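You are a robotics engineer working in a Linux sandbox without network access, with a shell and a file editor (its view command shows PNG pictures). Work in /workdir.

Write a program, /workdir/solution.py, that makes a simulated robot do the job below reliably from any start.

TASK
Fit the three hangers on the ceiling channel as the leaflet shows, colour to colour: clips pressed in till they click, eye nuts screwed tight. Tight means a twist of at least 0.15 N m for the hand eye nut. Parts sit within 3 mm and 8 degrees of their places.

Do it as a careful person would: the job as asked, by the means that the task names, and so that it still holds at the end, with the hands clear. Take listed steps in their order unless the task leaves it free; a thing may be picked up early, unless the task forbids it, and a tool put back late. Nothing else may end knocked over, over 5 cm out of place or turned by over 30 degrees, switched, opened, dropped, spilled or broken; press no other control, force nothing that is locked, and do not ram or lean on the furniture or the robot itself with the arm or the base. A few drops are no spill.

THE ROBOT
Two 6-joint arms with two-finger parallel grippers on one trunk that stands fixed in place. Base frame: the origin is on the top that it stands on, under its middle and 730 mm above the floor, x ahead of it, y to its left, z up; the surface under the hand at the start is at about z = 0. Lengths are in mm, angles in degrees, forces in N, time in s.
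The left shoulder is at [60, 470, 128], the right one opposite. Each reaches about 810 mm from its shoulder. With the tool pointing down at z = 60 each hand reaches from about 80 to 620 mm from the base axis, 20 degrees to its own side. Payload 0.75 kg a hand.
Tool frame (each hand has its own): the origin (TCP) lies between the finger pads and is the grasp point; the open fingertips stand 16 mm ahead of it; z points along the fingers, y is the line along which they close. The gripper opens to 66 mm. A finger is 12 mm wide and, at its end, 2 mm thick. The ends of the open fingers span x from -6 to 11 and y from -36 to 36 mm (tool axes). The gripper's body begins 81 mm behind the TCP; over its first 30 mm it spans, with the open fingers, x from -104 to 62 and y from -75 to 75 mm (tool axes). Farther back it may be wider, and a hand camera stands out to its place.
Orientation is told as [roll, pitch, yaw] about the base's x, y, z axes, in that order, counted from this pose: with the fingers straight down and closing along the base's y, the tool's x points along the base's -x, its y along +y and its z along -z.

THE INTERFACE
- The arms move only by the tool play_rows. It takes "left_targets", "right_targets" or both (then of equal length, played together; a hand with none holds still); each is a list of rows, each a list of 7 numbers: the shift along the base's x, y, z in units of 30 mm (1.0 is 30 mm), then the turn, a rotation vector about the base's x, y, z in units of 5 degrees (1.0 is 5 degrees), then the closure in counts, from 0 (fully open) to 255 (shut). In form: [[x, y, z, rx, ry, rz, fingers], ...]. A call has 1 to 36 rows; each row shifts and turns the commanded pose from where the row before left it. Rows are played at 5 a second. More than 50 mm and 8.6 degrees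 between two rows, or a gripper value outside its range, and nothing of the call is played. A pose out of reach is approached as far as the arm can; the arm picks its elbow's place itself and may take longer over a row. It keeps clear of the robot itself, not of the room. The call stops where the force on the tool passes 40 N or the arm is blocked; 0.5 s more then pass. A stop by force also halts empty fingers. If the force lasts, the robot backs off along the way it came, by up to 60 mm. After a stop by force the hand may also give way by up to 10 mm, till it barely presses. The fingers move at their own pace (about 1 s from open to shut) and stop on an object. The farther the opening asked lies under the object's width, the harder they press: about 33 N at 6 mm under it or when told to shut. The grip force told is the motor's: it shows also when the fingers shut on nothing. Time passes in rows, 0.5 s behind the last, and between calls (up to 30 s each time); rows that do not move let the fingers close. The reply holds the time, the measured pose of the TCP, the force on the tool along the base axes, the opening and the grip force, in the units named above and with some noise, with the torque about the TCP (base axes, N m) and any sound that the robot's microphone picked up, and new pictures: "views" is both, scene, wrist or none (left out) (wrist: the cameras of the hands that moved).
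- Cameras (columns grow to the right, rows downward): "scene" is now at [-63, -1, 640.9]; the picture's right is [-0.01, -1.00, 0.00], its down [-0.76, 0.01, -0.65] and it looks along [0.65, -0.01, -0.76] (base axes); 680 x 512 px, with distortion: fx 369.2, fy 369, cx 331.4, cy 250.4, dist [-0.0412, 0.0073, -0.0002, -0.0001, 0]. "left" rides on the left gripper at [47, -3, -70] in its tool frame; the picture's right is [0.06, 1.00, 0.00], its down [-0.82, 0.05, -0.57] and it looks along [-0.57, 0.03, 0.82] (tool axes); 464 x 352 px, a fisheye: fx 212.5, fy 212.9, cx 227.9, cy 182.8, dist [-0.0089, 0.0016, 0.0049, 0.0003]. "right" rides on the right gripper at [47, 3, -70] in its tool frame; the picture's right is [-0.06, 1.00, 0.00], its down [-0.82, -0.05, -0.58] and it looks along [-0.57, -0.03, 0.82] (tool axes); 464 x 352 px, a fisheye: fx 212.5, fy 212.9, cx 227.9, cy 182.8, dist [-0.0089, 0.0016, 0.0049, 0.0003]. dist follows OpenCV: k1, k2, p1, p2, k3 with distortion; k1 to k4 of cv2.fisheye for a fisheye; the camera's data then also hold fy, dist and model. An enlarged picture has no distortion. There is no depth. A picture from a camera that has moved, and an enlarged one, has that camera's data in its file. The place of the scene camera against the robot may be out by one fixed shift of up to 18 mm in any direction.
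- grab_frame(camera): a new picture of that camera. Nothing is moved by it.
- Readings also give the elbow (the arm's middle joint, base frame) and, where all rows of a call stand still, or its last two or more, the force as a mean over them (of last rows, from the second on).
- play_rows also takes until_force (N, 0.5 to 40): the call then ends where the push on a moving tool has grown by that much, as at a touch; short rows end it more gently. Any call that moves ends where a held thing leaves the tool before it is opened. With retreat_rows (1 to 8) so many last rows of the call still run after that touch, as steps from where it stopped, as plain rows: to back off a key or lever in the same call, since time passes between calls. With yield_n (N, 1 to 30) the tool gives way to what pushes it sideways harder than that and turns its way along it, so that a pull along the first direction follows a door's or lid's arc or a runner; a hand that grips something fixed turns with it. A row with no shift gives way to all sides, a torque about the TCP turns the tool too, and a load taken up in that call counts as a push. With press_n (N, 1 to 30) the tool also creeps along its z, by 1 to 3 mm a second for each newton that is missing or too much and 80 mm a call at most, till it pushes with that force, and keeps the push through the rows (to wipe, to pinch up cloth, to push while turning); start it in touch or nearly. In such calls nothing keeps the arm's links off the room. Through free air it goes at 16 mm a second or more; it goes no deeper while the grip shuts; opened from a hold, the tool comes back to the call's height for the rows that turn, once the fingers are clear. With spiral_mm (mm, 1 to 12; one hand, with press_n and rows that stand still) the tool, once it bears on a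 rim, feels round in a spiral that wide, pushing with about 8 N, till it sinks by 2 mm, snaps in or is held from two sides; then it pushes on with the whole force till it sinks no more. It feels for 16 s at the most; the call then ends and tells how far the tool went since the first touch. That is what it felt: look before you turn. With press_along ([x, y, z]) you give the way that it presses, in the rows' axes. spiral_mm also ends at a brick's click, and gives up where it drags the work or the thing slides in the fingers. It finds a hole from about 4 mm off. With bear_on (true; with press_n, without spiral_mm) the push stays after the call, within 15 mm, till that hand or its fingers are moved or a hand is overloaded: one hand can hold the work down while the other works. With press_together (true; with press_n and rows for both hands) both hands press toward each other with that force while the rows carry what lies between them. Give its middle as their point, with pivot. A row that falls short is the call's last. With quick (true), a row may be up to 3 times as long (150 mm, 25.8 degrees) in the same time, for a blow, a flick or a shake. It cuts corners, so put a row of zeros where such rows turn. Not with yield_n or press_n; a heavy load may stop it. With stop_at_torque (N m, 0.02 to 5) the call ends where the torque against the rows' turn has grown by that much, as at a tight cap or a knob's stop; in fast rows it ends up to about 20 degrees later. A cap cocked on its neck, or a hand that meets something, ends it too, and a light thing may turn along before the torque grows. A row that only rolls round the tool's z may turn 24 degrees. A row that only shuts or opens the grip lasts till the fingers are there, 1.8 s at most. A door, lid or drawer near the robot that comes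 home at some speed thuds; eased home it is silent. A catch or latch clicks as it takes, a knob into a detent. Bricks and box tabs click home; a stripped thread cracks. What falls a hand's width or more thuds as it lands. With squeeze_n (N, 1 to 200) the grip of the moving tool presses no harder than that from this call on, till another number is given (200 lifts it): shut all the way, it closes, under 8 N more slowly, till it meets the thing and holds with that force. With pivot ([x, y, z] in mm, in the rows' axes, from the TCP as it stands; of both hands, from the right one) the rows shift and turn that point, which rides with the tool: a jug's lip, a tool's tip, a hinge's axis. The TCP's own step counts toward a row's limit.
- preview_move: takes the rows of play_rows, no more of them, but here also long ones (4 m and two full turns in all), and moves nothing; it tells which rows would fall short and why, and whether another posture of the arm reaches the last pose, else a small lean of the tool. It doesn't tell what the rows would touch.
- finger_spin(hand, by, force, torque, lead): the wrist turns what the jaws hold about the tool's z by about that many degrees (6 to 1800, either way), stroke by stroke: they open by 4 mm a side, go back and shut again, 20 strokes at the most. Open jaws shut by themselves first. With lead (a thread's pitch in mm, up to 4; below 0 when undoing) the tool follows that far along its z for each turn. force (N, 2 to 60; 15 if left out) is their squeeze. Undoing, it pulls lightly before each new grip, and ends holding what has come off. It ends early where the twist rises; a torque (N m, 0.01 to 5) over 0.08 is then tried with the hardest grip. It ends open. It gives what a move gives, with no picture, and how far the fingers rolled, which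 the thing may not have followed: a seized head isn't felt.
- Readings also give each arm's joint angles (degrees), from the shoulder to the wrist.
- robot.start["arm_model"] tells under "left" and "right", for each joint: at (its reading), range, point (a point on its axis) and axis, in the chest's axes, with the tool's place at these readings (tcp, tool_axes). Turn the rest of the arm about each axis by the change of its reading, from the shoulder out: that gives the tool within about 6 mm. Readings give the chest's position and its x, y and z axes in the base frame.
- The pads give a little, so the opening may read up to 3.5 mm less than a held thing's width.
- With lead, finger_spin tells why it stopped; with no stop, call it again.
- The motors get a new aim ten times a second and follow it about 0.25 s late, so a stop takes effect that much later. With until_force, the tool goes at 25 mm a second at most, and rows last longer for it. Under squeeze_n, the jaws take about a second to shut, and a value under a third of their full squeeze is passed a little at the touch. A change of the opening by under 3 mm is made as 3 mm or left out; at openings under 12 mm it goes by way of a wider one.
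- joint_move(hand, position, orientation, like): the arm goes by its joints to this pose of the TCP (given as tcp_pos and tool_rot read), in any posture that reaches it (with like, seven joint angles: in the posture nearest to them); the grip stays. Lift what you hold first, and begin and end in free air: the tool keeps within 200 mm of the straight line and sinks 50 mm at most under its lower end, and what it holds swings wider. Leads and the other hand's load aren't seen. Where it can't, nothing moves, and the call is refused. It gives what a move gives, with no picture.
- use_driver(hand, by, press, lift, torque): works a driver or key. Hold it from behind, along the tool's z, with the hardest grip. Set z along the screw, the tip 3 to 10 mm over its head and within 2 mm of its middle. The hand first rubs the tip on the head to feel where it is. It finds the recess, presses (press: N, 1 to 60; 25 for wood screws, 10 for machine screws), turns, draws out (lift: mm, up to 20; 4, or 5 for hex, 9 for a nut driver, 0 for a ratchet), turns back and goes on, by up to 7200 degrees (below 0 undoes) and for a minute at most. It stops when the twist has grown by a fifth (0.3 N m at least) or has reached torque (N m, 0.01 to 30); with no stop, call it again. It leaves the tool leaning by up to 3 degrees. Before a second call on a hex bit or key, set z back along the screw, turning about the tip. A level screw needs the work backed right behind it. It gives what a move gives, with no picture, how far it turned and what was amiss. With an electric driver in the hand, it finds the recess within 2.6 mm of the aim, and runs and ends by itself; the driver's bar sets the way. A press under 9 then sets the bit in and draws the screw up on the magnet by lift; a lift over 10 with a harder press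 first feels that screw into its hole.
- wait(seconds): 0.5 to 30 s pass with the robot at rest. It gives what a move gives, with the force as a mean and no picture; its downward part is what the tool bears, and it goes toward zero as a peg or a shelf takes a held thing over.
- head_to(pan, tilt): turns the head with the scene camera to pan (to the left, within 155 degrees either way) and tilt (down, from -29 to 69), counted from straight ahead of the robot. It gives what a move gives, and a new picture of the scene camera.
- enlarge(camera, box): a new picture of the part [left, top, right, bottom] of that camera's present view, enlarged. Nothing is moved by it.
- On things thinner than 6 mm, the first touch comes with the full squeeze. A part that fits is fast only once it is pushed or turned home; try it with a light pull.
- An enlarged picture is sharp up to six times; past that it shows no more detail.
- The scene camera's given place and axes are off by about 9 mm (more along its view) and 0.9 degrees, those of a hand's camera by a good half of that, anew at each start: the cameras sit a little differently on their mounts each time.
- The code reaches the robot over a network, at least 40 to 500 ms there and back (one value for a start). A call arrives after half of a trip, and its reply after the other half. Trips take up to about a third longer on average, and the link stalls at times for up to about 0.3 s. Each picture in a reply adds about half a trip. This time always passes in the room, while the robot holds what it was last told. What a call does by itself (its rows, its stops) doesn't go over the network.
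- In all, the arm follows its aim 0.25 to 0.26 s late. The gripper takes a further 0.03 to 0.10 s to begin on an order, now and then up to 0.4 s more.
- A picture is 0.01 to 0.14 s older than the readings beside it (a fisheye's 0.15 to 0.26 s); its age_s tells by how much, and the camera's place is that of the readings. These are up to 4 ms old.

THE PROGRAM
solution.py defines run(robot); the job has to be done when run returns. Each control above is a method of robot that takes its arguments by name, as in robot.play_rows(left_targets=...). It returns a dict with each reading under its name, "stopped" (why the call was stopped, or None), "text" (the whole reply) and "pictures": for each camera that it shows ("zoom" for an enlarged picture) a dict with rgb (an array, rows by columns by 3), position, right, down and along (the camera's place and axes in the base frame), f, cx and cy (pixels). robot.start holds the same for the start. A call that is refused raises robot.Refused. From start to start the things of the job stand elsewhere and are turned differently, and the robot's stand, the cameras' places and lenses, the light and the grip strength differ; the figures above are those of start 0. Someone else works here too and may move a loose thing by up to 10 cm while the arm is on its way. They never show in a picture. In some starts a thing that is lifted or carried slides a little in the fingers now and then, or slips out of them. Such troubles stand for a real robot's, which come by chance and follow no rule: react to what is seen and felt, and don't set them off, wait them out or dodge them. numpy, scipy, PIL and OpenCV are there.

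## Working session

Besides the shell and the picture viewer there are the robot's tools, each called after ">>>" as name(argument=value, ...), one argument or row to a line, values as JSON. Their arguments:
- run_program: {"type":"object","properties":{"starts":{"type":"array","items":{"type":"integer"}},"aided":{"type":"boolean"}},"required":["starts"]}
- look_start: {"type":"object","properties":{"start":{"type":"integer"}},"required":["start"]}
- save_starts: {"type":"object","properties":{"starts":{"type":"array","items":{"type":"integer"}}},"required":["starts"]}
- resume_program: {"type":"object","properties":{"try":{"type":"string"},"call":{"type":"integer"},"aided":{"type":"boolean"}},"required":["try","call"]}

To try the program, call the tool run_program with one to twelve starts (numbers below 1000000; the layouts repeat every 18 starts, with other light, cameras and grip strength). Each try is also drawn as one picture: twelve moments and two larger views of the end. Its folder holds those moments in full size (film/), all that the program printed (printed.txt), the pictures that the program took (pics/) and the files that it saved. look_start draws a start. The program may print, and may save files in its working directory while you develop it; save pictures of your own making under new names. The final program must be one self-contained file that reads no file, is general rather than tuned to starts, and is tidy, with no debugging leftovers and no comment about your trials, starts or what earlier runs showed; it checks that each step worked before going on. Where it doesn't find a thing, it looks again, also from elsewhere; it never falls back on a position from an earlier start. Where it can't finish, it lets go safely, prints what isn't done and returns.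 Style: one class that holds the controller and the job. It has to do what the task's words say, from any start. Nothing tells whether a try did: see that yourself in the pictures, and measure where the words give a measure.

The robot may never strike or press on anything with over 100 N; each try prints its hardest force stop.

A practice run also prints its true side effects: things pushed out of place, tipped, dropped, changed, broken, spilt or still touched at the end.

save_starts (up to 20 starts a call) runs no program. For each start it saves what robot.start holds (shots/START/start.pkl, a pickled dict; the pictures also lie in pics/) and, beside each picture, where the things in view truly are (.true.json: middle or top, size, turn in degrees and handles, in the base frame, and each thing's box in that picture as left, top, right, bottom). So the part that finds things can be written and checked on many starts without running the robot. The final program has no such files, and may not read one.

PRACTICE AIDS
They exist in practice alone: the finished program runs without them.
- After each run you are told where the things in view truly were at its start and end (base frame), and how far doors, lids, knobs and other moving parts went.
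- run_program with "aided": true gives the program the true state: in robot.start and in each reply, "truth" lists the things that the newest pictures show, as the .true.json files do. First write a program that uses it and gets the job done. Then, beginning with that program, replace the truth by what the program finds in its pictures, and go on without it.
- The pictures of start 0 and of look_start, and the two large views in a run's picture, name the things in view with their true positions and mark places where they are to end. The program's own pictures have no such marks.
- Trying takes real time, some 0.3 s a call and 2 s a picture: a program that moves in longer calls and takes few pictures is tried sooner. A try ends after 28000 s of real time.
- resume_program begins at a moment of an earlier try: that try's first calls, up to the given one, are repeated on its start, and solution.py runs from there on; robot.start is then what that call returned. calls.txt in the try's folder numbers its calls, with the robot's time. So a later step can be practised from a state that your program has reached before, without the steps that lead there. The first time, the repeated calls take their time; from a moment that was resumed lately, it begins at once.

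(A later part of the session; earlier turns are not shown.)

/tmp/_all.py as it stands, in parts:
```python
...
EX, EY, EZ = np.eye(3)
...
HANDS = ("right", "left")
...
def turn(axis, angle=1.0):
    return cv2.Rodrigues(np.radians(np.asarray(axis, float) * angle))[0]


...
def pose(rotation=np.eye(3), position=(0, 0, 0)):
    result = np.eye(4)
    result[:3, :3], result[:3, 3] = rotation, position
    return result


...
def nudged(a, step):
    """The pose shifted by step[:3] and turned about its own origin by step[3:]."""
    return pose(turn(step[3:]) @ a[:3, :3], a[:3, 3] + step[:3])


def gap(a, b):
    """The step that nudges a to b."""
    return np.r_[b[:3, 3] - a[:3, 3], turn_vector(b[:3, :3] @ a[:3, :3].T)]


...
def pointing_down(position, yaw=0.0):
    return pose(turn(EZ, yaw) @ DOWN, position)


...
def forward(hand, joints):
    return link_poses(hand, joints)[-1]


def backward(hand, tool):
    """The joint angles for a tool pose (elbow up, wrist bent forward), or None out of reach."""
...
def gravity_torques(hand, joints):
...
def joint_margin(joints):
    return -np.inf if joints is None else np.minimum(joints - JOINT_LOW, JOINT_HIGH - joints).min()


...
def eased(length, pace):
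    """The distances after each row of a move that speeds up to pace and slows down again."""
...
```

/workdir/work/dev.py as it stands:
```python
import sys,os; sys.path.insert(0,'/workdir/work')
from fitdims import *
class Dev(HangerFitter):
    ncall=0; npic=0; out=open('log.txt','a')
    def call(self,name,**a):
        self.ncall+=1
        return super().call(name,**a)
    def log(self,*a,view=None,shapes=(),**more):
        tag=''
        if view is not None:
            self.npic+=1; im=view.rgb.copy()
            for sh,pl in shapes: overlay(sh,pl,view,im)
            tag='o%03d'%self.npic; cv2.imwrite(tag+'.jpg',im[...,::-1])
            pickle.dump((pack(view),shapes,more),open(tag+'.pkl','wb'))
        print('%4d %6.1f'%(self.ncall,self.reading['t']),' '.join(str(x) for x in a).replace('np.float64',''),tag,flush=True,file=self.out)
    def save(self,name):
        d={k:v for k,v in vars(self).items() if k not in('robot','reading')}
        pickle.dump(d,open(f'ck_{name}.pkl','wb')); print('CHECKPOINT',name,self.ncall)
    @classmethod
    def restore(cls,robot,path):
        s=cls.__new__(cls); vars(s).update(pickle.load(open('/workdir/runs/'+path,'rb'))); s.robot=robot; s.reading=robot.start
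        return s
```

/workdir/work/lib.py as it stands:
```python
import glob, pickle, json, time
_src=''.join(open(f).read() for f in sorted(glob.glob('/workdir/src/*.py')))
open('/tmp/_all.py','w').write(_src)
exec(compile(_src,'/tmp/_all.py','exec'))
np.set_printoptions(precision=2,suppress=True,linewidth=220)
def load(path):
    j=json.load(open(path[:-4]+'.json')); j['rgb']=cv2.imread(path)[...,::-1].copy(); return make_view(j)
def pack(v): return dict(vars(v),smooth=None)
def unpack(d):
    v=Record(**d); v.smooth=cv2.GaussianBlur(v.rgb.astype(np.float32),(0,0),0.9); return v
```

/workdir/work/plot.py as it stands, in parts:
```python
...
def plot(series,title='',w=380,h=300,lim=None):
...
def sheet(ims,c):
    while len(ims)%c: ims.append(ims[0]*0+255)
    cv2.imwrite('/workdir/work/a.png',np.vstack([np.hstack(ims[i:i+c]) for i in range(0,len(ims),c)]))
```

>>> run_program(
  starts=[0,1,2],
)

```text
start 0: the program ran to its end; ended at 993 s after 389 calls; force stops 0; side effects: none; picture: runs/022_start0/film.png
truly, at the start (base frame, mm): rubber damper middle [464.0, -3.0, 28.0], turned -147.0 degrees; rubber damper middle [481.0, -89.0, 28.0], turned 97.0 degrees; rubber damper middle [469.0, -243.0, 28.0], turned 107.0 degrees; hanger clip middle [192.0, 176.0, 36.0], turned 179.0 degrees; hand eye nut middle [226.0, -336.0, 22.0], turned -23.0 degrees; hanger clip middle [402.0, 357.0, 29.0], turned -5.0 degrees; hand eye nut middle [376.0, -440.0, 22.0], turned -175.0 degrees; hanger clip middle [431.0, 144.0, 36.0], turned 39.0 degrees; hand eye nut middle [343.0, -349.0, 22.0], turned -113.0 degrees; orange work t-shirt middle [542.0, 449.0, 44.0], its own corners (two of the hem, then the upper outer ends) [[550.0, 355.0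, 4.0], [523.0, 459.0, 2.0], [671.0, 368.0, 12.0], [483.0, 380.0, 1.0]], the middle of its top edge [574.0, 559.0, 4.0], 12% lying open; ceiling channel middle [278.0, -93.0, 24.0], turned -90.0 degrees; hanger kit board middle [348.0, -93.0, 14.0], turned -90.0 degrees
truly, at the end (base frame, mm): rubber damper middle [464.0, -3.0, 28.0], turned -147.0 degrees; rubber damper middle [481.0, -89.0, 28.0], turned 97.0 degrees; rubber damper middle [469.0, -243.0, 28.0], turned 107.0 degrees; hanger clip middle [192.0, 176.0, 36.0], turned 179.0 degrees; hand eye nut middle [226.0, -336.0, 22.0], turned -23.0 degrees; hanger clip middle [402.0, 357.0, 29.0], turned -5.0 degrees; hand eye nut middle [376.0, -440.0, 22.0], turned -175.0 degrees; hanger clip middle [431.0, 144.0, 36.0], turned 39.0 degrees; hand eye nut middle [343.0, -349.0, 22.0], turned -113.0 degrees; orange work t-shirt middle [542.0, 449.0, 44.0], its own corners (two of the hem, then the upper outer ends) [[550.0, 355.0, 4.0], [523.0, 459.0, 2.0], [671.0, 368.0, 12.0], [483.0, 380.0, 1.0]], the middle of its top edge [574.0, 559.0, 4.0], 12% lying open; ceiling channel middle [278.0, -93.0, 24.0], turned -90.0 degrees; hanger kit board middle [348.0, -93.0, 14.0], turned -90.0 degrees
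t: 0.8 left_tcp_pos: [393.3, 469.0, 255.3] left_tool_rot: [0.2, 1.8, -0.5] left_force: [-1.8, 0.5, -1.9] left_moment: [-0.02, -0.04, -0.05] left_grip_
t: 294.2 left_tcp_pos: [397.5, 466.6, 261.4] left_tool_rot: [-0.2, 1.7, 0.7] left_force: [2.4, 0.1, 0.5] left_moment: [-0.01, 0.02, 0.06] left_grip_wi

start 1: the program ran to its end; ended at 1124 s after 389 calls; force stops 0; side effects: none; picture: runs/022_start1/film.png
truly, at the start (base frame, mm): rubber damper middle [457.0, -141.0, 28.0], turned 102.0 degrees; rubber damper middle [491.0, -205.0, 28.0], turned -17.0 degrees; rubber damper middle [465.0, 44.0, 28.0], turned -98.0 degrees; hanger clip middle [199.0, -86.0, 36.0], turned 15.0 degrees; hand eye nut middle [204.0, -363.0, 20.0], turned 66.0 degrees; hanger clip middle [418.0, 302.0, 36.0], turned -17.0 degrees; hand eye nut middle [451.0, -430.0, 22.0], turned 158.0 degrees; hanger clip middle [325.0, 156.0, 36.0], turned -132.0 degrees; hand eye nut middle [341.0, -469.0, 22.0], turned 102.0 degrees; orange work t-shirt middle [542.0, 449.0, 44.0], its own corners (two of the hem, then the upper outer ends) [[550.0, 355.0, 4.0], [523.0, 459.0, 2.0], [671.0, 368.0, 12.0], [483.0, 380.0, 1.0]], the middle of its top edge [574.0, 559.0, 4.0], 12% lying open
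truly, at the end (base frame, mm): rubber damper middle [457.0, -141.0, 28.0], turned 102.0 degrees; rubber damper middle [491.0, -205.0, 28.0], turned -17.0 degrees; rubber damper middle [465.0, 44.0, 28.0], turned -98.0 degrees; hanger clip middle [199.0, -86.0, 36.0], turned 15.0 degrees; hand eye nut middle [204.0, -363.0, 20.0], turned 66.0 degrees; hanger clip middle [418.0, 302.0, 36.0], turned -17.0 degrees; hand eye nut middle [451.0, -430.0, 22.0], turned 158.0 degrees; hanger clip middle [325.0, 156.0, 36.0], turned -132.0 degrees; hand eye nut middle [341.0, -469.0, 22.0], turned 102.0 degrees; orange work t-shirt middle [542.0, 449.0, 44.0], its own corners (two of the hem, then the upper outer ends) [[550.0, 355.0, 4.0], [523.0, 459.0, 2.0], [671.0, 368.0, 12.0], [483.0, 380.0, 1.0]], the middle of its top edge [574.0, 559.0, 4.0], 12% lying open
t: 1.1 left_tcp_pos: [394.7, 468.3, 281.5] left_tool_rot: [0.1, 1.3, 0.0] left_force: [-2.4, -0.7, -2.5] left_moment: [0.01, -0.05, 0.0] left_grip_wid
t: 331.1 left_tcp_pos: [398.7, 466.9, 284.8] left_tool_rot: [-0.2, 1.7, 0.5] left_force: [3.0, -0.6, 1.3] left_moment: [0.02, 0.0, 0.02] left_grip_wid

start 2: the program ran to its end; ended at 1026 s after 389 calls; force stops 0; side effects: none; picture: runs/022_start2/film.png
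truly, at the start (base frame, mm): rubber damper middle [407.0, -266.0, 28.0], turned 152.0 degrees; rubber damper middle [377.0, 94.0, 28.0], turned -40.0 degrees; rubber damper middle [435.0, 99.0, 28.0], turned -80.0 degrees; hanger clip middle [115.0, 184.0, 29.0], turned 73.0 degrees; hand eye nut middle [220.0, -364.0, 22.0], turned -147.0 degrees; hanger clip middle [437.0, 284.0, 36.0], turned 103.0 degrees; hand eye nut middle [383.0, -358.0, 22.0], turned -75.0 degrees; hanger clip middle [444.0, 157.0, 36.0], turned 28.0 degrees; hand eye nut middle [474.0, -321.0, 22.0], turned -165.0 degrees; orange work t-shirt middle [542.0, 449.0, 44.0], its own corners (two of the hem, then the upper outer ends) [[550.0, 355.0, 4.0], [523.0, 459.0, 2.0], [671.0, 368.0, 12.0], [483.0, 380.0, 1.0]], the middle of its top edge [574.0, 559.0, 4.0], 12% lying open; ceiling channel middle [278.0, -93.0, 24.0], turned -90.0 degrees; hanger kit board middle [348.0, -93.0, 14.0], turned -90.0 degrees
truly, at the end (base frame, mm): rubber damper middle [407.0, -266.0, 28.0], turned 152.0 degrees; rubber damper middle [377.0, 94.0, 28.0], turned -40.0 degrees; rubber damper middle [435.0, 99.0, 28.0], turned -80.0 degrees; hanger clip middle [115.0, 184.0, 29.0], turned 73.0 degrees; hand eye nut middle [220.0, -364.0, 22.0], turned -147.0 degrees; hanger clip middle [437.0, 284.0, 36.0], turned 103.0 degrees; hand eye nut middle [383.0, -358.0, 22.0], turned -75.0 degrees; hanger clip middle [444.0, 157.0, 36.0], turned 28.0 degrees; hand eye nut middle [474.0, -321.0, 22.0], turned -165.0 degrees; orange work t-shirt middle [542.0, 449.0, 44.0], its own corners (two of the hem, then the upper outer ends) [[550.0, 355.0, 4.0], [523.0, 459.0, 2.0], [671.0, 368.0, 12.0], [483.0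, 380.0, 1.0]], the middle of its top edge [574.0, 559.0, 4.0], 12% lying open; ceiling channel middle [278.0, -93.0, 24.0], turned -90.0 degrees; hanger kit board middle [348.0, -93.0, 14.0], turned -90.0 degrees
t: 0.9 left_tcp_pos: [394.3, 468.7, 270.8] left_tool_rot: [0.1, 1.6, -0.2] left_force: [-1.6, -1.1, -2.4] left_moment: [0.03, -0.06, -0.05] left_grip_
t: 303.2 left_tcp_pos: [398.3, 466.3, 276.2] left_tool_rot: [-0.2, 1.8, 0.5] left_force: [3.5, -0.8, 1.6] left_moment: [0.01, 0.01, 0.07] left_grip_wi
```

```bash
cd /workdir/work; cat > t_fr2.py <<'E'
from lib import *
for st in range(3):
    rec=pickle.load(open(f'../runs/022_start{st}/rec.pkl','rb'))
    for h in HANDS:
        R=[r for r in rec if r['h']==h and r['tag']=='spin']; S=np.array([r['c']-r['m'] for r in R]); print(st,h,'spin std',S.std(0),'mean',S.mean(0))
        R=[r for r in rec if r['h']==h and r['tag']=='droop']; out=[]
        for j in range(6):
            U=[r for r in R if abs(r['d'][j])>2]
            A=np.array([[np.sign(r['d'][j]),gravity_torques(h,r['m'])[j]] for r in U]); b=np.array([(r['c']-r['m'])[j] for r in U])
            x=np.linalg.lstsq(A,b,rcond=1e-2)[0]; out.append('%.2f %.2f (%.2f)'%(*x,(A@x-b).std()))
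        print('    slack,droop/Nm:',' | '.join(out))
for h,n in (('left',0),('right',0),('right',1),('right',2)):
  for name in ('j3','all','wrist'):
    line=f'{h} {n} {name:6}'
    for rows in (1,3,8):
        res=[];js=[]
        for st in range(3):
            rec=pickle.load(open(f'../runs/022_start{st}/rec.pkl','rb'))
            R=[r for r in rec if r['h']==h and r['tag']==(n,name,rows)][1:]
            tip=pose(position=(0,0,65)); e=np.array([gap(forward(h,r['c'])@tip,forward(h,r['m'])@tip)[:3] for r in R]); e=(e-e.mean(0))@turn(EZ,R[0]['c'][0]); res.append(e)
        line+=f' | {rows}: {np.vstack(res).std(0)}'
    print(line)
E
python3 t_fr2.py
```

```text
0 right spin std [0.05 0.04 0.06 0.06 0.06 0.12] mean [-0.18 -1.1  -0.29  0.07 -0.05  0.79]
    slack,droop/Nm: 0.37 0.00 (0.22) | 0.53 -0.08 (0.64) | 0.84 -0.29 (1.39) | 0.18 -0.76 (0.09) | 0.05 -1.84 (0.62) | 0.32 -5.20 (0.32)
0 left spin std [0.05 0.17 0.3  0.09 0.14 0.13] mean [-0.21 -0.82 -0.28 -0.07 -0.19  0.86]
    slack,droop/Nm: 0.29 0.00 (0.15) | 0.59 -0.16 (0.22) | 0.65 -0.08 (0.39) | 0.16 -1.17 (0.09) | 0.16 -0.41 (0.20) | 0.35 -2.53 (0.20)
1 right spin std [0.02 0.03 0.02 0.05 0.06 0.12] mean [ 0.   -0.97 -0.48  0.07  0.02  0.81]
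    slack,droop/Nm: 0.34 0.00 (0.26) | 0.56 -0.07 (0.61) | 0.86 -0.30 (1.38) | 0.17 -0.80 (0.16) | 0.06 -1.44 (0.66) | 0.31 -6.53 (0.36)
1 left spin std [0.02 0.11 0.17 0.08 0.12 0.12] mean [-0.13 -0.69 -0.64  0.02 -0.01  0.82]
    slack,droop/Nm: 0.29 0.00 (0.14) | 0.57 -0.15 (0.18) | 0.58 -0.11 (0.42) | 0.20 -0.92 (0.09) | 0.00 -1.99 (0.41) | 0.29 -4.71 (0.25)
2 right spin std [0.02 0.03 0.04 0.06 0.04 0.12] mean [ 0.03 -1.15 -0.21  0.05 -0.09  0.83]
    slack,droop/Nm: 0.28 0.00 (0.24) | 0.62 -0.07 (0.49) | 0.91 -0.29 (1.06) | 0.22 -0.91 (0.16) | 0.13 -2.11 (0.42) | 0.27 -6.61 (0.21)
2 left spin std [0.02 0.09 0.12 0.07 0.19 0.07] mean [-0.27 -0.71 -0.61 -0.03  0.    0.72]
    slack,droop/Nm: 0.44 0.00 (0.10) | 0.53 -0.13 (0.20) | 0.68 -0.11 (0.38) | 0.15 -1.02 (0.11) | -0.12 -2.57 (0.39) | 0.46 1.75 (0.22)
left 0 j3     | 1: [0.47 0.58 1.51] | 3: [0.49 0.5  1.32] | 8: [0.43 0.57 1.13]
left 0 all    | 1: [0.53 0.52 1.57] | 3: [0.57 0.59 1.99] | 8: [0.43 0.48 1.69]
left 0 wrist  | 1: [0.72 0.6  0.72] | 3: [0.87 0.65 0.94] | 8: [0.9  0.48 0.64]
right 0 j3     | 1: [0.64 0.48 0.87] | 3: [0.44 0.53 0.66] | 8: [0.41 0.58 0.49]
right 0 all    | 1: [0.46 0.71 0.43] | 3: [0.59 0.54 0.71] | 8: [0.38 0.28 0.82]
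right 0 wrist  | 1: [0.77 0.59 0.44] | 3: [0.54 0.61 0.19] | 8: [0.86 0.64 0.28]
right 1 j3     | 1: [0.59 0.4  0.85] | 3: [0.54 0.32 0.72] | 8: [0.46 0.51 0.62]
right 1 all    | 1: [0.49 0.6  0.97] | 3: [0.45 0.56 0.76] | 8: [0.44 0.61 0.53]
right 1 wrist  | 1: [0.8  0.51 0.58] | 3: [1.09 0.59 0.11] | 8: [1.16 0.36 0.37]
right 2 j3     | 1: [0.49 0.57 2.56] | 3: [0.67 0.5  2.59] | 8: [0.5  0.49 1.76]
right 2 all    | 1: [0.58 0.8  2.15] | 3: [0.47 0.45 1.8 ] | 8: [0.56 0.52 2.07]
right 2 wrist  | 1: [0.91 0.52 1.69] | 3: [0.72 0.61 1.08] | 8: [0.8  0.89 1.49]
```

```bash
cd /workdir/work; cat > t_fr3.py <<'E'
from lib import *
rec=pickle.load(open(f'../runs/022_start1/rec.pkl','rb'))
for h,n,name,rows in (('right',2,'j3',3),('right',2,'all',8),('left',0,'all',3),('right',2,'wrist',3)):
    R=[r for r in rec if r['h']==h and r['tag']==(n,name,rows)]; print(h,n,name,rows,R[0]['c'])
    tip=pose(position=(0,0,65)); t=R[0]['t']
    for r in R: print('  %.1f'%(r['t']-t),r['c']-r['m'],gap(forward(h,r['c'])@tip,forward(h,r['m'])@tip)[:3]@turn(EZ,R[0]['c'][0]),r['f']); t=r['t']
for r in rec:
    if r['tag']=='droop' and r['h']=='right': print(r['m'].round(),r['d'].round(),r['c']-r['m'],gravity_torques('right',r['m'])[1:5])
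E
python3 t_fr3.py; sed -n 20,24p ../runs/022_start1/calls.txt | cut -c1-200
```

```text
right 2 j3 3 [  65.88   41.54   33.65    0.08  104.68 -160.  ]
  0.0 [ 0.5   1.32 -5.46 -0.14  2.19  0.68] [ -8.61  -3.96 -15.47] [0.7, 2.3, 1.5]
  2.5 [ 0.51  1.2  -5.25 -0.42  1.86  0.63] [ -9.35  -2.76 -15.46] [-0.4, -2.1, -0.2]
  2.4 [ 0.5   1.17 -5.16 -0.19  2.12  0.72] [ -7.87  -3.74 -15.26] [1.5, 1.8, 1.2]
  2.3 [ 0.52  1.3  -5.27 -0.25  2.08  0.78] [ -8.38  -3.57 -14.67] [0.7, 1.5, 0.9]
  2.5 [ 0.51  1.02 -4.84 -0.27  1.85  0.72] [ -7.99  -3.45 -15.08] [-0.9, -0.6, 1.2]
  2.4 [ 0.5   1.26 -5.12 -0.32  2.24  0.77] [ -7.1   -3.13 -14.27] [-0.4, 0.9, 1.1]
  2.4 [ 0.49  0.99 -4.25 -0.33  1.62  0.7 ] [ -6.96  -2.98 -12.27] [0.5, 0.5, 1.4]
  2.4 [ 0.51  0.95 -4.83 -0.26  1.94  0.73] [ -7.53  -3.53 -15.68] [1.4, 1.9, 1.1]
  2.5 [ 0.5   1.14 -6.48 -0.39  2.98  0.72] [ -8.75  -2.76 -22.23] [1.2, 3.3, 1.0]
right 2 all 8 [  65.88   41.54   33.65   -0.33  104.38 -160.  ]
  0.0 [ 0.82  0.03 -4.2  -0.33  1.62  0.84] [ -7.11  -6.07 -20.97] [0.8, 2.9, 0.6]
  3.4 [ 0.9  -0.28 -4.06 -0.47  1.72  0.84] [ -6.25  -6.12 -23.02] [3.6, 4.5, 2.2]
  3.4 [ 0.79 -0.29 -4.12 -0.53  1.7   0.81] [ -6.59  -4.84 -23.42] [2.2, 5.6, 1.4]
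  3.5 [ 0.74 -0.21 -4.73 -0.42  2.03  0.71] [ -7.26  -4.95 -25.82] [2.2, 5.1, 0.3]
  3.5 [ 0.76 -0.07 -4.96 -0.44  2.22  0.76] [ -7.14  -4.98 -25.61] [2.6, 4.9, 1.2]
  3.5 [ 0.94 -0.03 -3.97 -0.64  1.49  0.82] [ -6.9   -5.76 -20.37] [1.9, 2.5, 1.2]
  3.4 [ 0.83 -0.05 -4.56 -0.53  2.01  0.8 ] [ -6.64  -5.26 -23.42] [2.5, 4.7, 1.9]
  3.3 [ 0.8   0.04 -5.1  -0.58  2.2   0.79] [ -7.75  -4.72 -25.31] [1.5, 2.5, 0.1]
  3.4 [ 0.82  0.1  -4.59 -0.54  1.96  0.77] [ -6.91  -5.11 -22.24] [2.4, 3.8, 2.0]
left 0 all 3 [ -64.3    30.79   52.62   -0.29   96.23 -160.  ]
  0.0 [ 0.13 -1.56 -0.35  0.26  0.4   0.29] [  0.08  -2.33 -15.59] [1.9, -4.3, 1.2]
  2.4 [ 0.18 -1.53 -0.79  0.25  0.61  0.32] [ -0.78  -2.71 -17.46] [2.8, -5.9, 0.3]
  2.4 [ 0.06 -1.53 -0.12  0.55  0.16  0.25] [ -0.03  -3.03 -13.97] [1.3, -3.4, 0.9]
  2.4 [ 0.16 -1.49 -0.5   0.38  0.24  0.3 ] [ -1.25  -3.12 -15.68] [2.0, -3.7, 0.6]
  2.3 [ 0.07 -1.37 -0.59  0.31  0.54  0.26] [ -0.21  -2.02 -15.09] [1.5, -4.0, 1.4]
  2.4 [ 0.23 -1.43 -0.34  0.23  0.37  0.29] [  0.03  -3.07 -14.27] [1.9, -4.3, 0.6]
  2.4 [ 0.08 -1.43  0.56  0.52 -0.28  0.3 ] [ 0.78 -3.11 -9.58] [0.4, -2.7, 2.1]
  2.4 [ 0.19 -1.51 -0.3   0.39  0.38  0.27] [  0.26  -3.43 -14.78] [1.3, -3.5, 2.2]
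  2.3 [ 0.18 -1.36 -0.43  0.39  0.4   0.26] [ -0.14  -3.39 -14.07] [1.9, -4.0, 0.8]
right 2 wrist 3 [  65.88   41.54   33.65   -0.23  104.97 -160.  ]
  0.0 [ 0.67  0.28 -5.09 -0.71  2.07  0.9 ] [ -8.18  -2.91 -23.02] [0.8, -0.7, -0.2]
  2.4 [ 0.69  0.37 -5.37 -0.66  2.06  0.89] [ -9.19  -3.35 -23.74] [-0.4, -1.1, -1.1]
  2.5 [ 0.68  0.37 -5.31 -0.35  2.15  0.87] [ -8.53  -4.63 -23.44] [1.4, 2.3, -0.3]
  2.3 [ 0.65  0.37 -5.09 -0.44  2.15  0.92] [ -7.75  -3.98 -22.23] [1.1, 1.8, -0.9]
  2.4 [ 0.66  0.36 -4.89 -0.34  1.69  0.86] [ -9.14  -4.52 -21.33] [-0.5, -2.2, -1.3]
  2.4 [ 0.66  0.48 -5.02 -0.57  1.97  0.88] [ -8.29  -3.44 -20.82] [-0.7, -1.1, -0.5]
  2.4 [ 0.67  0.4  -4.84 -0.29  2.03  0.93] [ -7.39  -4.91 -20.77] [0.4, 1.7, 0.0]
  2.4 [ 0.66  0.48 -5.08 -0.72  2.24  0.83] [ -7.21  -2.78 -21.13] [1.0, 2.5, 1.0]
  2.3 [ 0.66  0.52 -5.69 -0.36  2.57  0.9 ] [ -7.99  -4.45 -23.82] [2.4, 4.8, 0.6]
[  3. -19. 113.  15.  96.   4.] [  1. -11.  25.  15.  -6.   1.] [ 0.36 -0.87  0.08  0.32 -0.18  0.14] [ 2.67  3.86 -0.16  0.  ]
[ 27.  -9. 114. -20.  79.  32.] [ 24.  11.   1. -36. -16.  28.] [ 0.38 -0.19 -0.19 -0.51 -0.11  0.33] [3.75 3.79 0.26 0.03]
[ 64. -13. 115. -15.  86.  66.] [37. -5.  2.  6.  7. 34.] [ 0.34 -0.92  0.03  0.09 -0.15  0.59] [ 3.21  3.75  0.25 -0.04]
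[ 60. -39. 131. -18.  73.  63.] [ -4. -25.  15.  -3. -13.  -3.] [-0.24 -0.49 -0.21 -0.11 -0.02 -0.2 ] [0.94 4.08 0.28 0.21]
[ 55. -21. 126. -24.  69.  62.] [-5. 18. -6. -6. -4. -0.] [ 0.01 -0.15 -1.04 -0.44 -0.01  0.11] [2.5  3.89 0.32 0.1 ]
[59. 14. 81. 15. 97. 60.] [  4.  36. -45.  40.  28.  -3.] [ 0.35 -0.21 -1.26  0.36  0.26 -0.24] [ 6.17  3.75 -0.09 -0.09]
[ 36.   2.  98. -18.  87.  38.] [-23. -13.  18. -34. -10. -22.] [-0.22 -0.96 -0.49 -0.24  0.13 -0.18] [ 4.95  3.8   0.26 -0.01]
[ 32.  -5. 108.  -6. 107.  32.] [-4. -7. 10. 12. 19. -6.] [-0.05 -1.05  0.13  0.05  0.26 -0.16] [ 3.89  3.51  0.12 -0.25]
[ 66.  19.  78. -19.  78.  69.] [ 34.  24. -31. -13. -29.  37.] [ 0.2  -0.69 -0.62 -0.34 -0.35  0.23] [6.77 3.93 0.3  0.08]
[ 27.  -1. 106.  20.  83.  23.] [-39. -20.  28.  40.   5. -46.] [-0.27 -1.36  0.21  0.43  0.07 -0.5 ] [ 4.54  3.74 -0.17 -0.  ]
[ 46.  -4. 105. -29.  78.  52.] [ 20.  -3.  -2. -50.  -5.  29.] [ 0.53 -1.02 -1.06 -0.55 -0.05  0.38] [4.33 3.89 0.37 0.05]
[ -4. -45. 133.  22.  86.  -4.] [-52. -40.  29.  52.   8. -57.] [-0.8  -0.22  0.01  0.7   0.23 -1.09] [ 0.27  4.02 -0.25  0.15]
[ 58.  45.  32.  -4. 115.  57.] [  64.   90. -102.  -27.   29.   62.] [ 0.28 -0.23 -1.33 -0.22  0.43  0.19] [ 8.66  3.68  0.12 -0.08]
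[  51.   -1.  100.    0.   82. -160.] [  -8.  -47.   69.    4.  -33. -217.] [ 0.06 -1.3  -0.05 -0.14 -0.19 -0.08] [ 4.5   3.7  -0.04 -0.11]
[  51.   -2.  100.    0.   82. -160.] [   0.    0.    0.    0.    0. -320.] [ 0.11 -0.76 -0.44 -0.03 -0.07  0.35] [ 4.45  3.7  -0.03 -0.11]
[  59.   17.   89.    0.   76. -161.] [  9.  19. -14.   0.  -6.   0.] [ 0.98  0.22 -2.25 -0.11  0.8   1.15] [ 6.24  3.62 -0.03 -0.11]
[  65.   40.   40.    1.  102. -161.] [  6.  25. -53.  -0.  28.   0.] [ 0.83  1.92 -6.44 -0.6   2.5   0.83] [ 8.31  3.68 -0.04 -0.12]
[  3. -10.  90.  -1. 100.   1.] [-63. -51.  54.   0.  -4. 163.] [-0.06 -0.05 -2.07  0.79  1.4   1.28] [3.78 3.91 0.01 0.09]
20 66.5 s play_rows
21 67.9 s play_rows
22 76.2 s play_rows
23 84.4 s play_rows
24 92.5 s play_rows
```

```bash
cd /workdir/work; cat > t_fr4.py <<'E'
from lib import *; from plot import *
ims=[]
for st in (0,1):
    rec=pickle.load(open(f'../runs/022_start{st}/rec.pkl','rb'))
    for h in HANDS:
        R=[r for r in rec if r['h']==h]; e=np.array([gap(forward(h,r['c']),forward(h,r['m'])) for r in R]); n=np.arange(len(e))
        ims+= [plot([(n,e[:,k]) for k in range(3)],f'{st} {h} xyz',800,230),plot([(n,e[:,k]) for k in range(3,6)],f'{st} {h} rot',800,230)]
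sheet(ims,2)
E
python3 t_fr4.py
```

```text
(no output)
```

View /workdir/work/a.png

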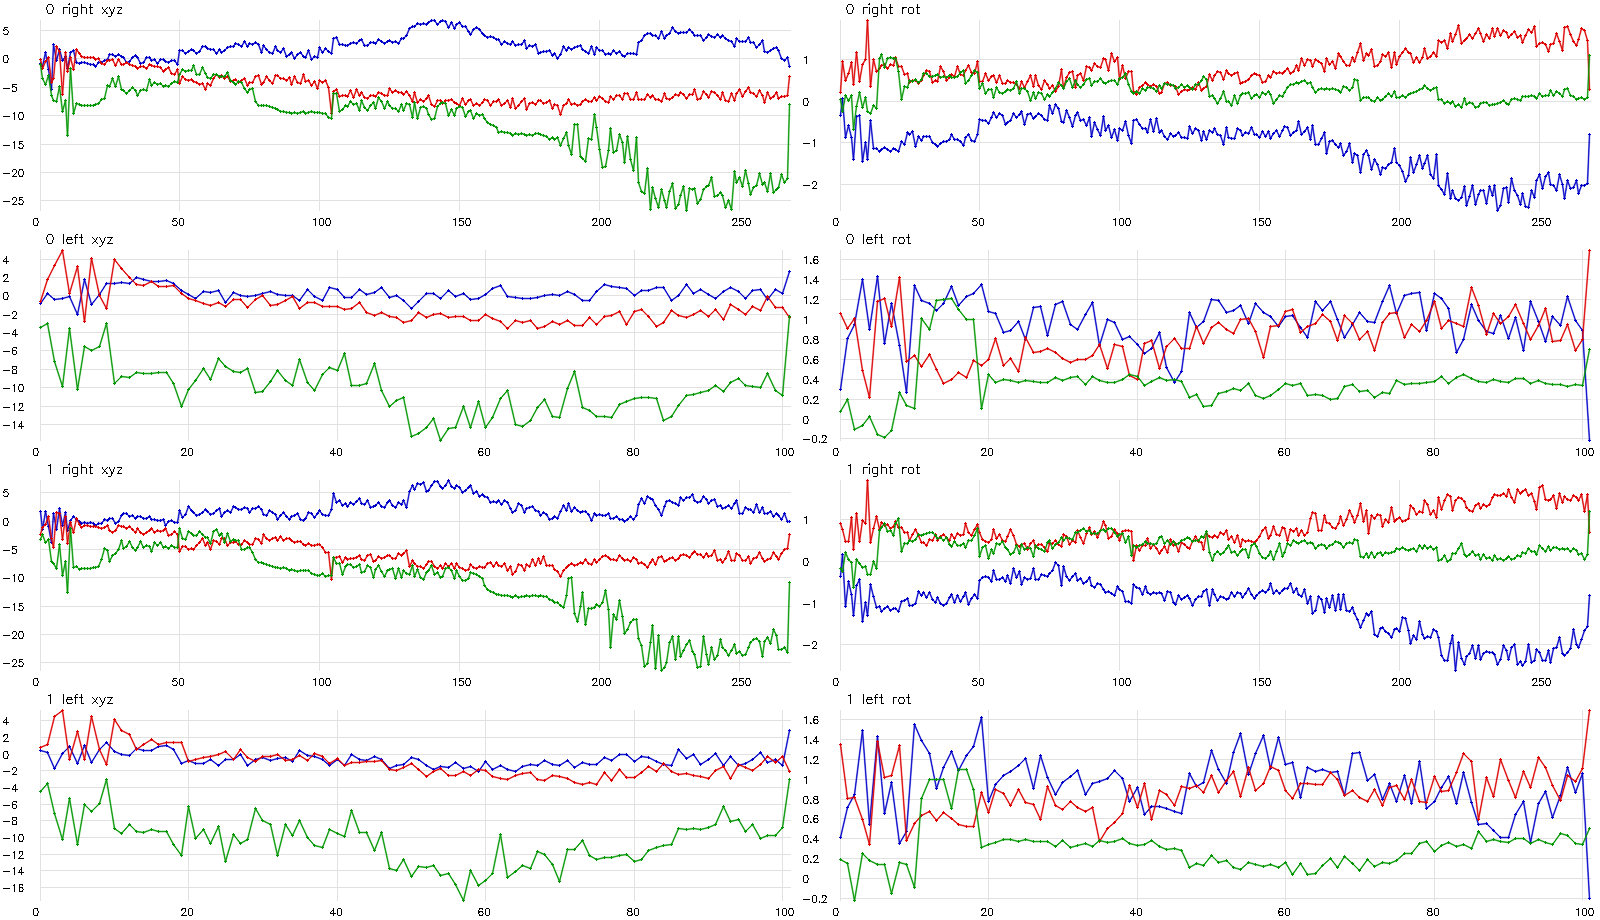

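```bash
cd /workdir; cat > solution.py <<'E'
import numpy as np
def run(robot):
    def go(rows,n=1,tag=''):
        for i in range(n): r=robot.play_rows(right_targets=[list(map(float,x))+[0] for x in rows])
        print(tag,r['t'],r['right_tcp_pos'],r['right_tool_rot'],r['right_joint angles']); return r
    go([[0,.3,0,0,0,.3]],2,'pre')
    go([[0,.004,0,0,0,.004]]*36,5,'0.004 x180 (21.6mm 3.6deg)')
    go([[0,.014,0,0,0,.014]]*36,2,'0.014 x72 (30.2mm 5deg)')
    go([[0,.0004,0,0,0,.0004]]*36,25,'0.0004 x900 (10.8mm 1.8deg)')
    go([[0,.3,0,0,0,.3]],1,'pre')
    for k in range(3): go([[0,-.3,0,0,0,-.3],[0,.3,0,0,0,.3]],30,'30 calls there and back')
    for k in range(3): go([[0,0,.3,.3,0,0],[0,0,-.3,-.3,0,0]],30,'30 calls up and down')
    for k in range(3): go([[0,0,0,1,0,0],[0,0,0,0,1,0],[0,0,0,-1,0,0],[0,0,0,0,-1,0]],1,'square')
    for k in range(2): go([[0,0,0,1,1,0],[0,0,0,-1,-1,0]],10,'diagonal')
    for k in range(2): go([[0,0,0,1,1,0],[0,0,0,-.5,-.5,0],[0,0,0,-.5,-.5,0]],10,'diagonal halves')
E
```

```text
(no output)
```

>>> run_program(
  starts=[0],
)

```text
start 0: the program ran to its end; ended at 495 s after 258 calls; force stops 0; side effects: none; picture: runs/023_start0/film.png
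truly, at the start (base frame, mm): rubber damper middle [464.0, -3.0, 28.0], turned -147.0 degrees; rubber damper middle [481.0, -89.0, 28.0], turned 97.0 degrees; rubber damper middle [469.0, -243.0, 28.0], turned 107.0 degrees; hanger clip middle [192.0, 176.0, 36.0], turned 179.0 degrees; hand eye nut middle [226.0, -336.0, 22.0], turned -23.0 degrees; hanger clip middle [402.0, 357.0, 29.0], turned -5.0 degrees; hand eye nut middle [376.0, -440.0, 22.0], turned -175.0 degrees; hanger clip middle [431.0, 144.0, 36.0], turned 39.0 degrees; hand eye nut middle [343.0, -349.0, 22.0], turned -113.0 degrees; orange work t-shirt middle [542.0, 449.0, 44.0], its own corners (two of the hem, then the upper outer ends) [[550.0, 355.0, 4.0], [523.0, 459.0, 2.0], [671.0, 368.0, 12.0], [483.0, 380.0, 1.0]], the middle of its top edge [574.0, 559.0, 4.0], 12% lying open; ceiling channel middle [278.0, -93.0, 24.0], turned -90.0 degrees; hanger kit board middle [348.0, -93.0, 14.0], turned -90.0 degrees
truly, at the end (base frame, mm): rubber damper middle [464.0, -3.0, 28.0], turned -147.0 degrees; rubber damper middle [481.0, -89.0, 28.0], turned 97.0 degrees; rubber damper middle [469.0, -243.0, 28.0], turned 107.0 degrees; hanger clip middle [192.0, 176.0, 36.0], turned 179.0 degrees; hand eye nut middle [226.0, -336.0, 22.0], turned -23.0 degrees; hanger clip middle [402.0, 357.0, 29.0], turned -5.0 degrees; hand eye nut middle [376.0, -440.0, 22.0], turned -175.0 degrees; hanger clip middle [431.0, 144.0, 36.0], turned 39.0 degrees; hand eye nut middle [343.0, -349.0, 22.0], turned -113.0 degrees; orange work t-shirt middle [542.0, 449.0, 44.0], its own corners (two of the hem, then the upper outer ends) [[550.0, 355.0, 4.0], [523.0, 459.0, 2.0], [671.0, 368.0, 12.0], [483.0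, 380.0, 1.0]], the middle of its top edge [574.0, 559.0, 4.0], 12% lying open; ceiling channel middle [278.0, -93.0, 24.0], turned -90.0 degrees; hanger kit board middle [348.0, -93.0, 14.0], turned -90.0 degrees; hanger leaflet middle [620.0, -93.0, 133.0], turned -90.0 degrees
pre 1.6 [279.5, -378.4, 259.3] [-0.5, 1.1, 2.9] [22.7, -21.9, 0.0, 106.0, -0.1, 97.0, 19.8]
0.004 x180 (21.6mm 3.6deg) 40.9 [280.0, -360.1, 259.6] [-0.4, 1.1, 6.1] [26.5, -20.3, 0.0, 104.7, 0.0, 96.8, 20.4]
0.014 x72 (30.2mm 5deg) 56.6 [279.6, -331.4, 259.4] [-0.4, 1.2, 11.2] [32.2, -17.7, 0.0, 102.5, 0.1, 96.5, 20.9]
0.0004 x900 (10.8mm 1.8deg) 252.9 [281.0, -329.3, 260.5] [-0.1, 0.9, 11.5] [32.3, -17.5, 0.0, 102.1, 0.2, 96.4, 20.7]
pre 253.7 [278.5, -322.3, 259.5] [-0.3, 1.1, 13.0] [33.9, -17.0, 0.0, 101.9, 0.2, 96.3, 20.9]
30 calls there and back 285.6 [280.5, -322.6, 259.5] [-0.4, 1.2, 12.6] [33.7, -16.7, 0.0, 101.6, 0.1, 96.4, 21.1]
30 calls there and back 317.4 [281.0, -321.9, 259.2] [-0.5, 0.8, 12.8] [34.0, -16.7, 0.0, 101.7, -0.2, 96.1, 21.1]
30 calls there and back 349.1 [280.0, -322.1, 259.3] [-0.5, 1.0, 12.8] [34.0, -16.8, 0.0, 101.7, -0.1, 96.3, 21.1]
30 calls up and down 380.7 [282.4, -320.8, 263.4] [-0.1, 0.6, 13.1] [33.8, -16.6, 0.0, 100.7, 0.1, 96.5, 20.6]
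30 calls up and down 412.5 [282.4, -320.1, 262.0] [-0.1, 0.5, 13.1] [33.9, -16.6, 0.0, 101.0, 0.2, 96.2, 20.7]
30 calls up and down 444.2 [282.1, -321.7, 262.3] [-0.1, 0.8, 12.8] [33.5, -16.6, 0.0, 100.9, 0.3, 96.5, 20.7]
square 445.6 [282.5, -319.8, 260.3] [-0.3, 1.1, 12.9] [33.9, -16.1, 0.0, 100.9, 0.1, 96.4, 21.1]
square 447.1 [283.5, -320.0, 260.3] [-0.4, 1.2, 12.4] [33.8, -15.9, 0.0, 100.8, 0.1, 96.4, 21.4]
square 448.5 [283.6, -319.8, 260.7] [-0.3, 1.2, 11.6] [33.7, -15.9, 0.0, 100.6, 0.2, 96.5, 22.1]
diagonal 459.2 [282.7, -319.1, 259.7] [0.2, 1.2, 11.9] [33.6, -16.1, 0.0, 101.0, 0.6, 96.2, 21.8]
diagonal 469.8 [282.3, -319.1, 259.7] [-0.1, 1.1, 11.8] [33.9, -16.2, 0.0, 101.1, 0.3, 96.2, 22.1]
diagonal halves 482.3 [282.3, -319.9, 259.3] [-0.4, 1.3, 11.9] [33.9, -16.1, 0.0, 101.1, 0.2, 96.4, 22.0]
diagonal halves 494.9 [282.6, -319.9, 259.6] [-0.2, 1.2, 12.0] [33.8, -16.1, 0.0, 101.1, 0.3, 96.3, 21.8]
```

```bash
cd /workdir; cat > solution.py <<'E'
import sys; sys.path.insert(0,'/workdir/work')
from dev import *
def run(robot):
    s=Dev(robot); rec=[]; rng=np.random.default_rng(1); E=np.eye(6)
    for h,ps in (('left',[(278,17,190)]),('right',[(278,-203,190),(278,-93,130),(278,0,170)])):
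        arm=s.arms[h]; p0=np.round(s.reading[h+'_tcp_pos'])+[0,0,10]
        r=s.call('joint_move',hand=h,position=p0.tolist(),orientation=[0,0,0])
        q0=backward(h,pointing_down(p0)); cmd=[q0.copy(),pointing_down(p0)]
        def go(qs,tag,**k):
            for i in range(0,len(qs),36):
                rows=[]
                for q in qs[i:i+36]:
                    st=gap(cmd[1],forward(h,q)); st=np.r_[st[:3].round(1),st[3:].round(2)]; cmd[1]=nudged(cmd[1],st)
                    rows.append((st/[30,30,30,5,5,5]).tolist()+[0])
                r=s.call('play_rows',**{h+'_targets':rows}); cmd[0]=np.array(qs[i:i+36][-1])
            rec.append(dict(h=h,tag=tag,t=r['t'],c=cmd[0].copy(),m=arm.joints.copy(),f=r[h+'_force'],**k))
        def move(q,tag):
            d=q-cmd[0]; L=np.abs(d).max()/3; go(np.vstack([cmd[0]+d*(eased(L,.8)/L)[:,None],q]),tag,d=d)
        for i in range(22):
            p=(rng.uniform(200,380),SIDE[h]*rng.uniform(20,420),rng.uniform(170,230)); T=pose(turn(np.r_[rng.uniform(-25,25,2),0])@DOWN,p)
            q=backward(h,T)
            if joint_margin(q)>8: move(q,'droop')
        for n,p in enumerate(ps):
            q=backward(h,pointing_down(p)); q[5]=-160; move(q,'droop')
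            for name,up in (('j3',2.3*(E[4]-E[2])-E[3]),('all',np.array([0,-1,-1,-1,1.5,0]))):
                for rows in (3,7):
                    for t in range(12):
                        d=np.r_[0,0,0,rng.uniform(-.5,.5,2),0]
                        go(np.vstack([np.linspace(cmd[0],q+d+up,3)[1:],q+d+up,np.linspace(q+d+up,q+d,rows+1)[1:],q+d]),(n,name,rows))
        move(q0,'droop')
    pickle.dump(rec,open('rec.pkl','wb'))
E
cd work; sed -i 's/022_start/024_start/; s/range(3):/range(2):/; s/(1,3,8)/(3,7)/; s/(.j3.,.all.,.wrist.)/("j3","all")/; /spin std/d' t_fr2.py; sed -i 's/022_start/024_start/' t_fr4.py; sed -i 's/for k in range(2)/for k in range(3)/' t_fr2.py
```

```text
(no output)
```

>>> run_program(
  starts=[0,1],
)

```text
start 0: the program ran to its end; ended at 737 s after 246 calls; force stops 0; side effects: none; picture: runs/024_start0/film.png
truly, at the start (base frame, mm): rubber damper middle [464.0, -3.0, 28.0], turned -147.0 degrees; rubber damper middle [481.0, -89.0, 28.0], turned 97.0 degrees; rubber damper middle [469.0, -243.0, 28.0], turned 107.0 degrees; hanger clip middle [192.0, 176.0, 36.0], turned 179.0 degrees; hand eye nut middle [226.0, -336.0, 22.0], turned -23.0 degrees; hanger clip middle [402.0, 357.0, 29.0], turned -5.0 degrees; hand eye nut middle [376.0, -440.0, 22.0], turned -175.0 degrees; hanger clip middle [431.0, 144.0, 36.0], turned 39.0 degrees; hand eye nut middle [343.0, -349.0, 22.0], turned -113.0 degrees; orange work t-shirt middle [542.0, 449.0, 44.0], its own corners (two of the hem, then the upper outer ends) [[550.0, 355.0, 4.0], [523.0, 459.0, 2.0], [671.0, 368.0, 12.0], [483.0, 380.0, 1.0]], the middle of its top edge [574.0, 559.0, 4.0], 12% lying open; ceiling channel middle [278.0, -93.0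, 24.0], turned -90.0 degrees; hanger kit board middle [348.0, -93.0, 14.0], turned -90.0 degrees
truly, at the end (base frame, mm): rubber damper middle [464.0, -3.0, 28.0], turned -147.0 degrees; rubber damper middle [481.0, -89.0, 28.0], turned 97.0 degrees; rubber damper middle [469.0, -243.0, 28.0], turned 107.0 degrees; hanger clip middle [192.0, 176.0, 36.0], turned 179.0 degrees; hand eye nut middle [226.0, -336.0, 22.0], turned -23.0 degrees; hanger clip middle [402.0, 357.0, 29.0], turned -5.0 degrees; hand eye nut middle [376.0, -440.0, 22.0], turned -175.0 degrees; hanger clip middle [431.0, 144.0, 36.0], turned 39.0 degrees; hand eye nut middle [343.0, -349.0, 22.0], turned -113.0 degrees; orange work t-shirt middle [542.0, 449.0, 44.0], its own corners (two of the hem, then the upper outer ends) [[550.0, 355.0, 4.0], [523.0, 459.0, 2.0], [671.0, 368.0, 12.0], [483.0, 380.0, 1.0]], the middle of its top edge [574.0, 559.0, 4.0], 12% lying open; ceiling channel middle [278.0, -93.0, 24.0], turned -90.0 degrees; hanger kit board middle [348.0, -93.0, 14.0], turned -90.0 degrees

start 1: the program ran to its end; ended at 820 s after 246 calls; force stops 0; side effects: none; picture: runs/024_start1/film.png
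truly, at the start (base frame, mm): rubber damper middle [457.0, -141.0, 28.0], turned 102.0 degrees; rubber damper middle [491.0, -205.0, 28.0], turned -17.0 degrees; rubber damper middle [465.0, 44.0, 28.0], turned -98.0 degrees; hanger clip middle [199.0, -86.0, 36.0], turned 15.0 degrees; hand eye nut middle [204.0, -363.0, 20.0], turned 66.0 degrees; hanger clip middle [418.0, 302.0, 36.0], turned -17.0 degrees; hand eye nut middle [451.0, -430.0, 22.0], turned 158.0 degrees; hanger clip middle [325.0, 156.0, 36.0], turned -132.0 degrees; hand eye nut middle [341.0, -469.0, 22.0], turned 102.0 degrees; orange work t-shirt middle [542.0, 449.0, 44.0], its own corners (two of the hem, then the upper outer ends) [[550.0, 355.0, 4.0], [523.0, 459.0, 2.0], [671.0, 368.0, 12.0], [483.0, 380.0, 1.0]], the middle of its top edge [574.0, 559.0, 4.0], 12% lying open
truly, at the end (base frame, mm): rubber damper middle [457.0, -141.0, 28.0], turned 102.0 degrees; rubber damper middle [491.0, -205.0, 28.0], turned -17.0 degrees; rubber damper middle [465.0, 44.0, 28.0], turned -98.0 degrees; hanger clip middle [199.0, -86.0, 36.0], turned 15.0 degrees; hand eye nut middle [204.0, -363.0, 20.0], turned 66.0 degrees; hanger clip middle [418.0, 302.0, 36.0], turned -17.0 degrees; hand eye nut middle [451.0, -430.0, 22.0], turned 158.0 degrees; hanger clip middle [325.0, 156.0, 36.0], turned -132.0 degrees; hand eye nut middle [341.0, -469.0, 22.0], turned 102.0 degrees; orange work t-shirt middle [542.0, 449.0, 44.0], its own corners (two of the hem, then the upper outer ends) [[550.0, 355.0, 4.0], [523.0, 459.0, 2.0], [671.0, 368.0, 12.0], [483.0, 380.0, 1.0]], the middle of its top edge [574.0, 559.0, 4.0], 12% lying open
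```

```bash
cd /workdir/work; python3 t_fr2.py; python3 t_fr4.py
```

```text
    slack,droop/Nm: 0.33 0.00 (0.13) | 0.56 -0.15 (0.15) | 0.48 -0.13 (0.22) | 0.17 -0.66 (0.12) | 0.10 -0.56 (0.19) | 0.21 1.39 (0.20)
    slack,droop/Nm: 0.28 0.00 (0.08) | 0.47 -0.14 (0.20) | 0.48 -0.15 (0.19) | 0.13 -0.85 (0.09) | 0.20 -0.19 (0.18) | 0.36 0.89 (0.13)
    slack,droop/Nm: 0.31 0.00 (0.14) | 0.53 -0.15 (0.18) | 0.38 -0.14 (0.13) | 0.19 -0.46 (0.16) | 0.08 -0.91 (0.13) | 0.33 0.36 (0.16)
    slack,droop/Nm: 0.32 0.00 (0.13) | 0.47 -0.16 (0.14) | 0.41 -0.13 (0.15) | 0.17 -0.79 (0.14) | 0.14 -0.55 (0.14) | 0.23 -2.88 (0.22)
left 0 j3     | 3: [0.46 0.71 1.68] | 7: [0.59 0.71 1.68]
left 0 all    | 3: [0.47 0.35 1.43] | 7: [0.53 0.39 1.34]
right 0 j3     | 3: [0.38 0.74 0.97] | 7: [0.51 0.3  0.46]
right 0 all    | 3: [0.49 0.54 0.68] | 7: [0.55 0.42 0.64]
right 1 j3     | 3: [0.42 0.49 0.43] | 7: [0.57 0.44 0.74]
right 1 all    | 3: [0.51 0.28 0.62] | 7: [0.6  0.38 0.51]
right 2 j3     | 3: [0.56 0.49 1.61] | 7: [0.44 0.6  1.65]
right 2 all    | 3: [0.73 0.55 1.61] | 7: [0.43 0.33 1.03]
```

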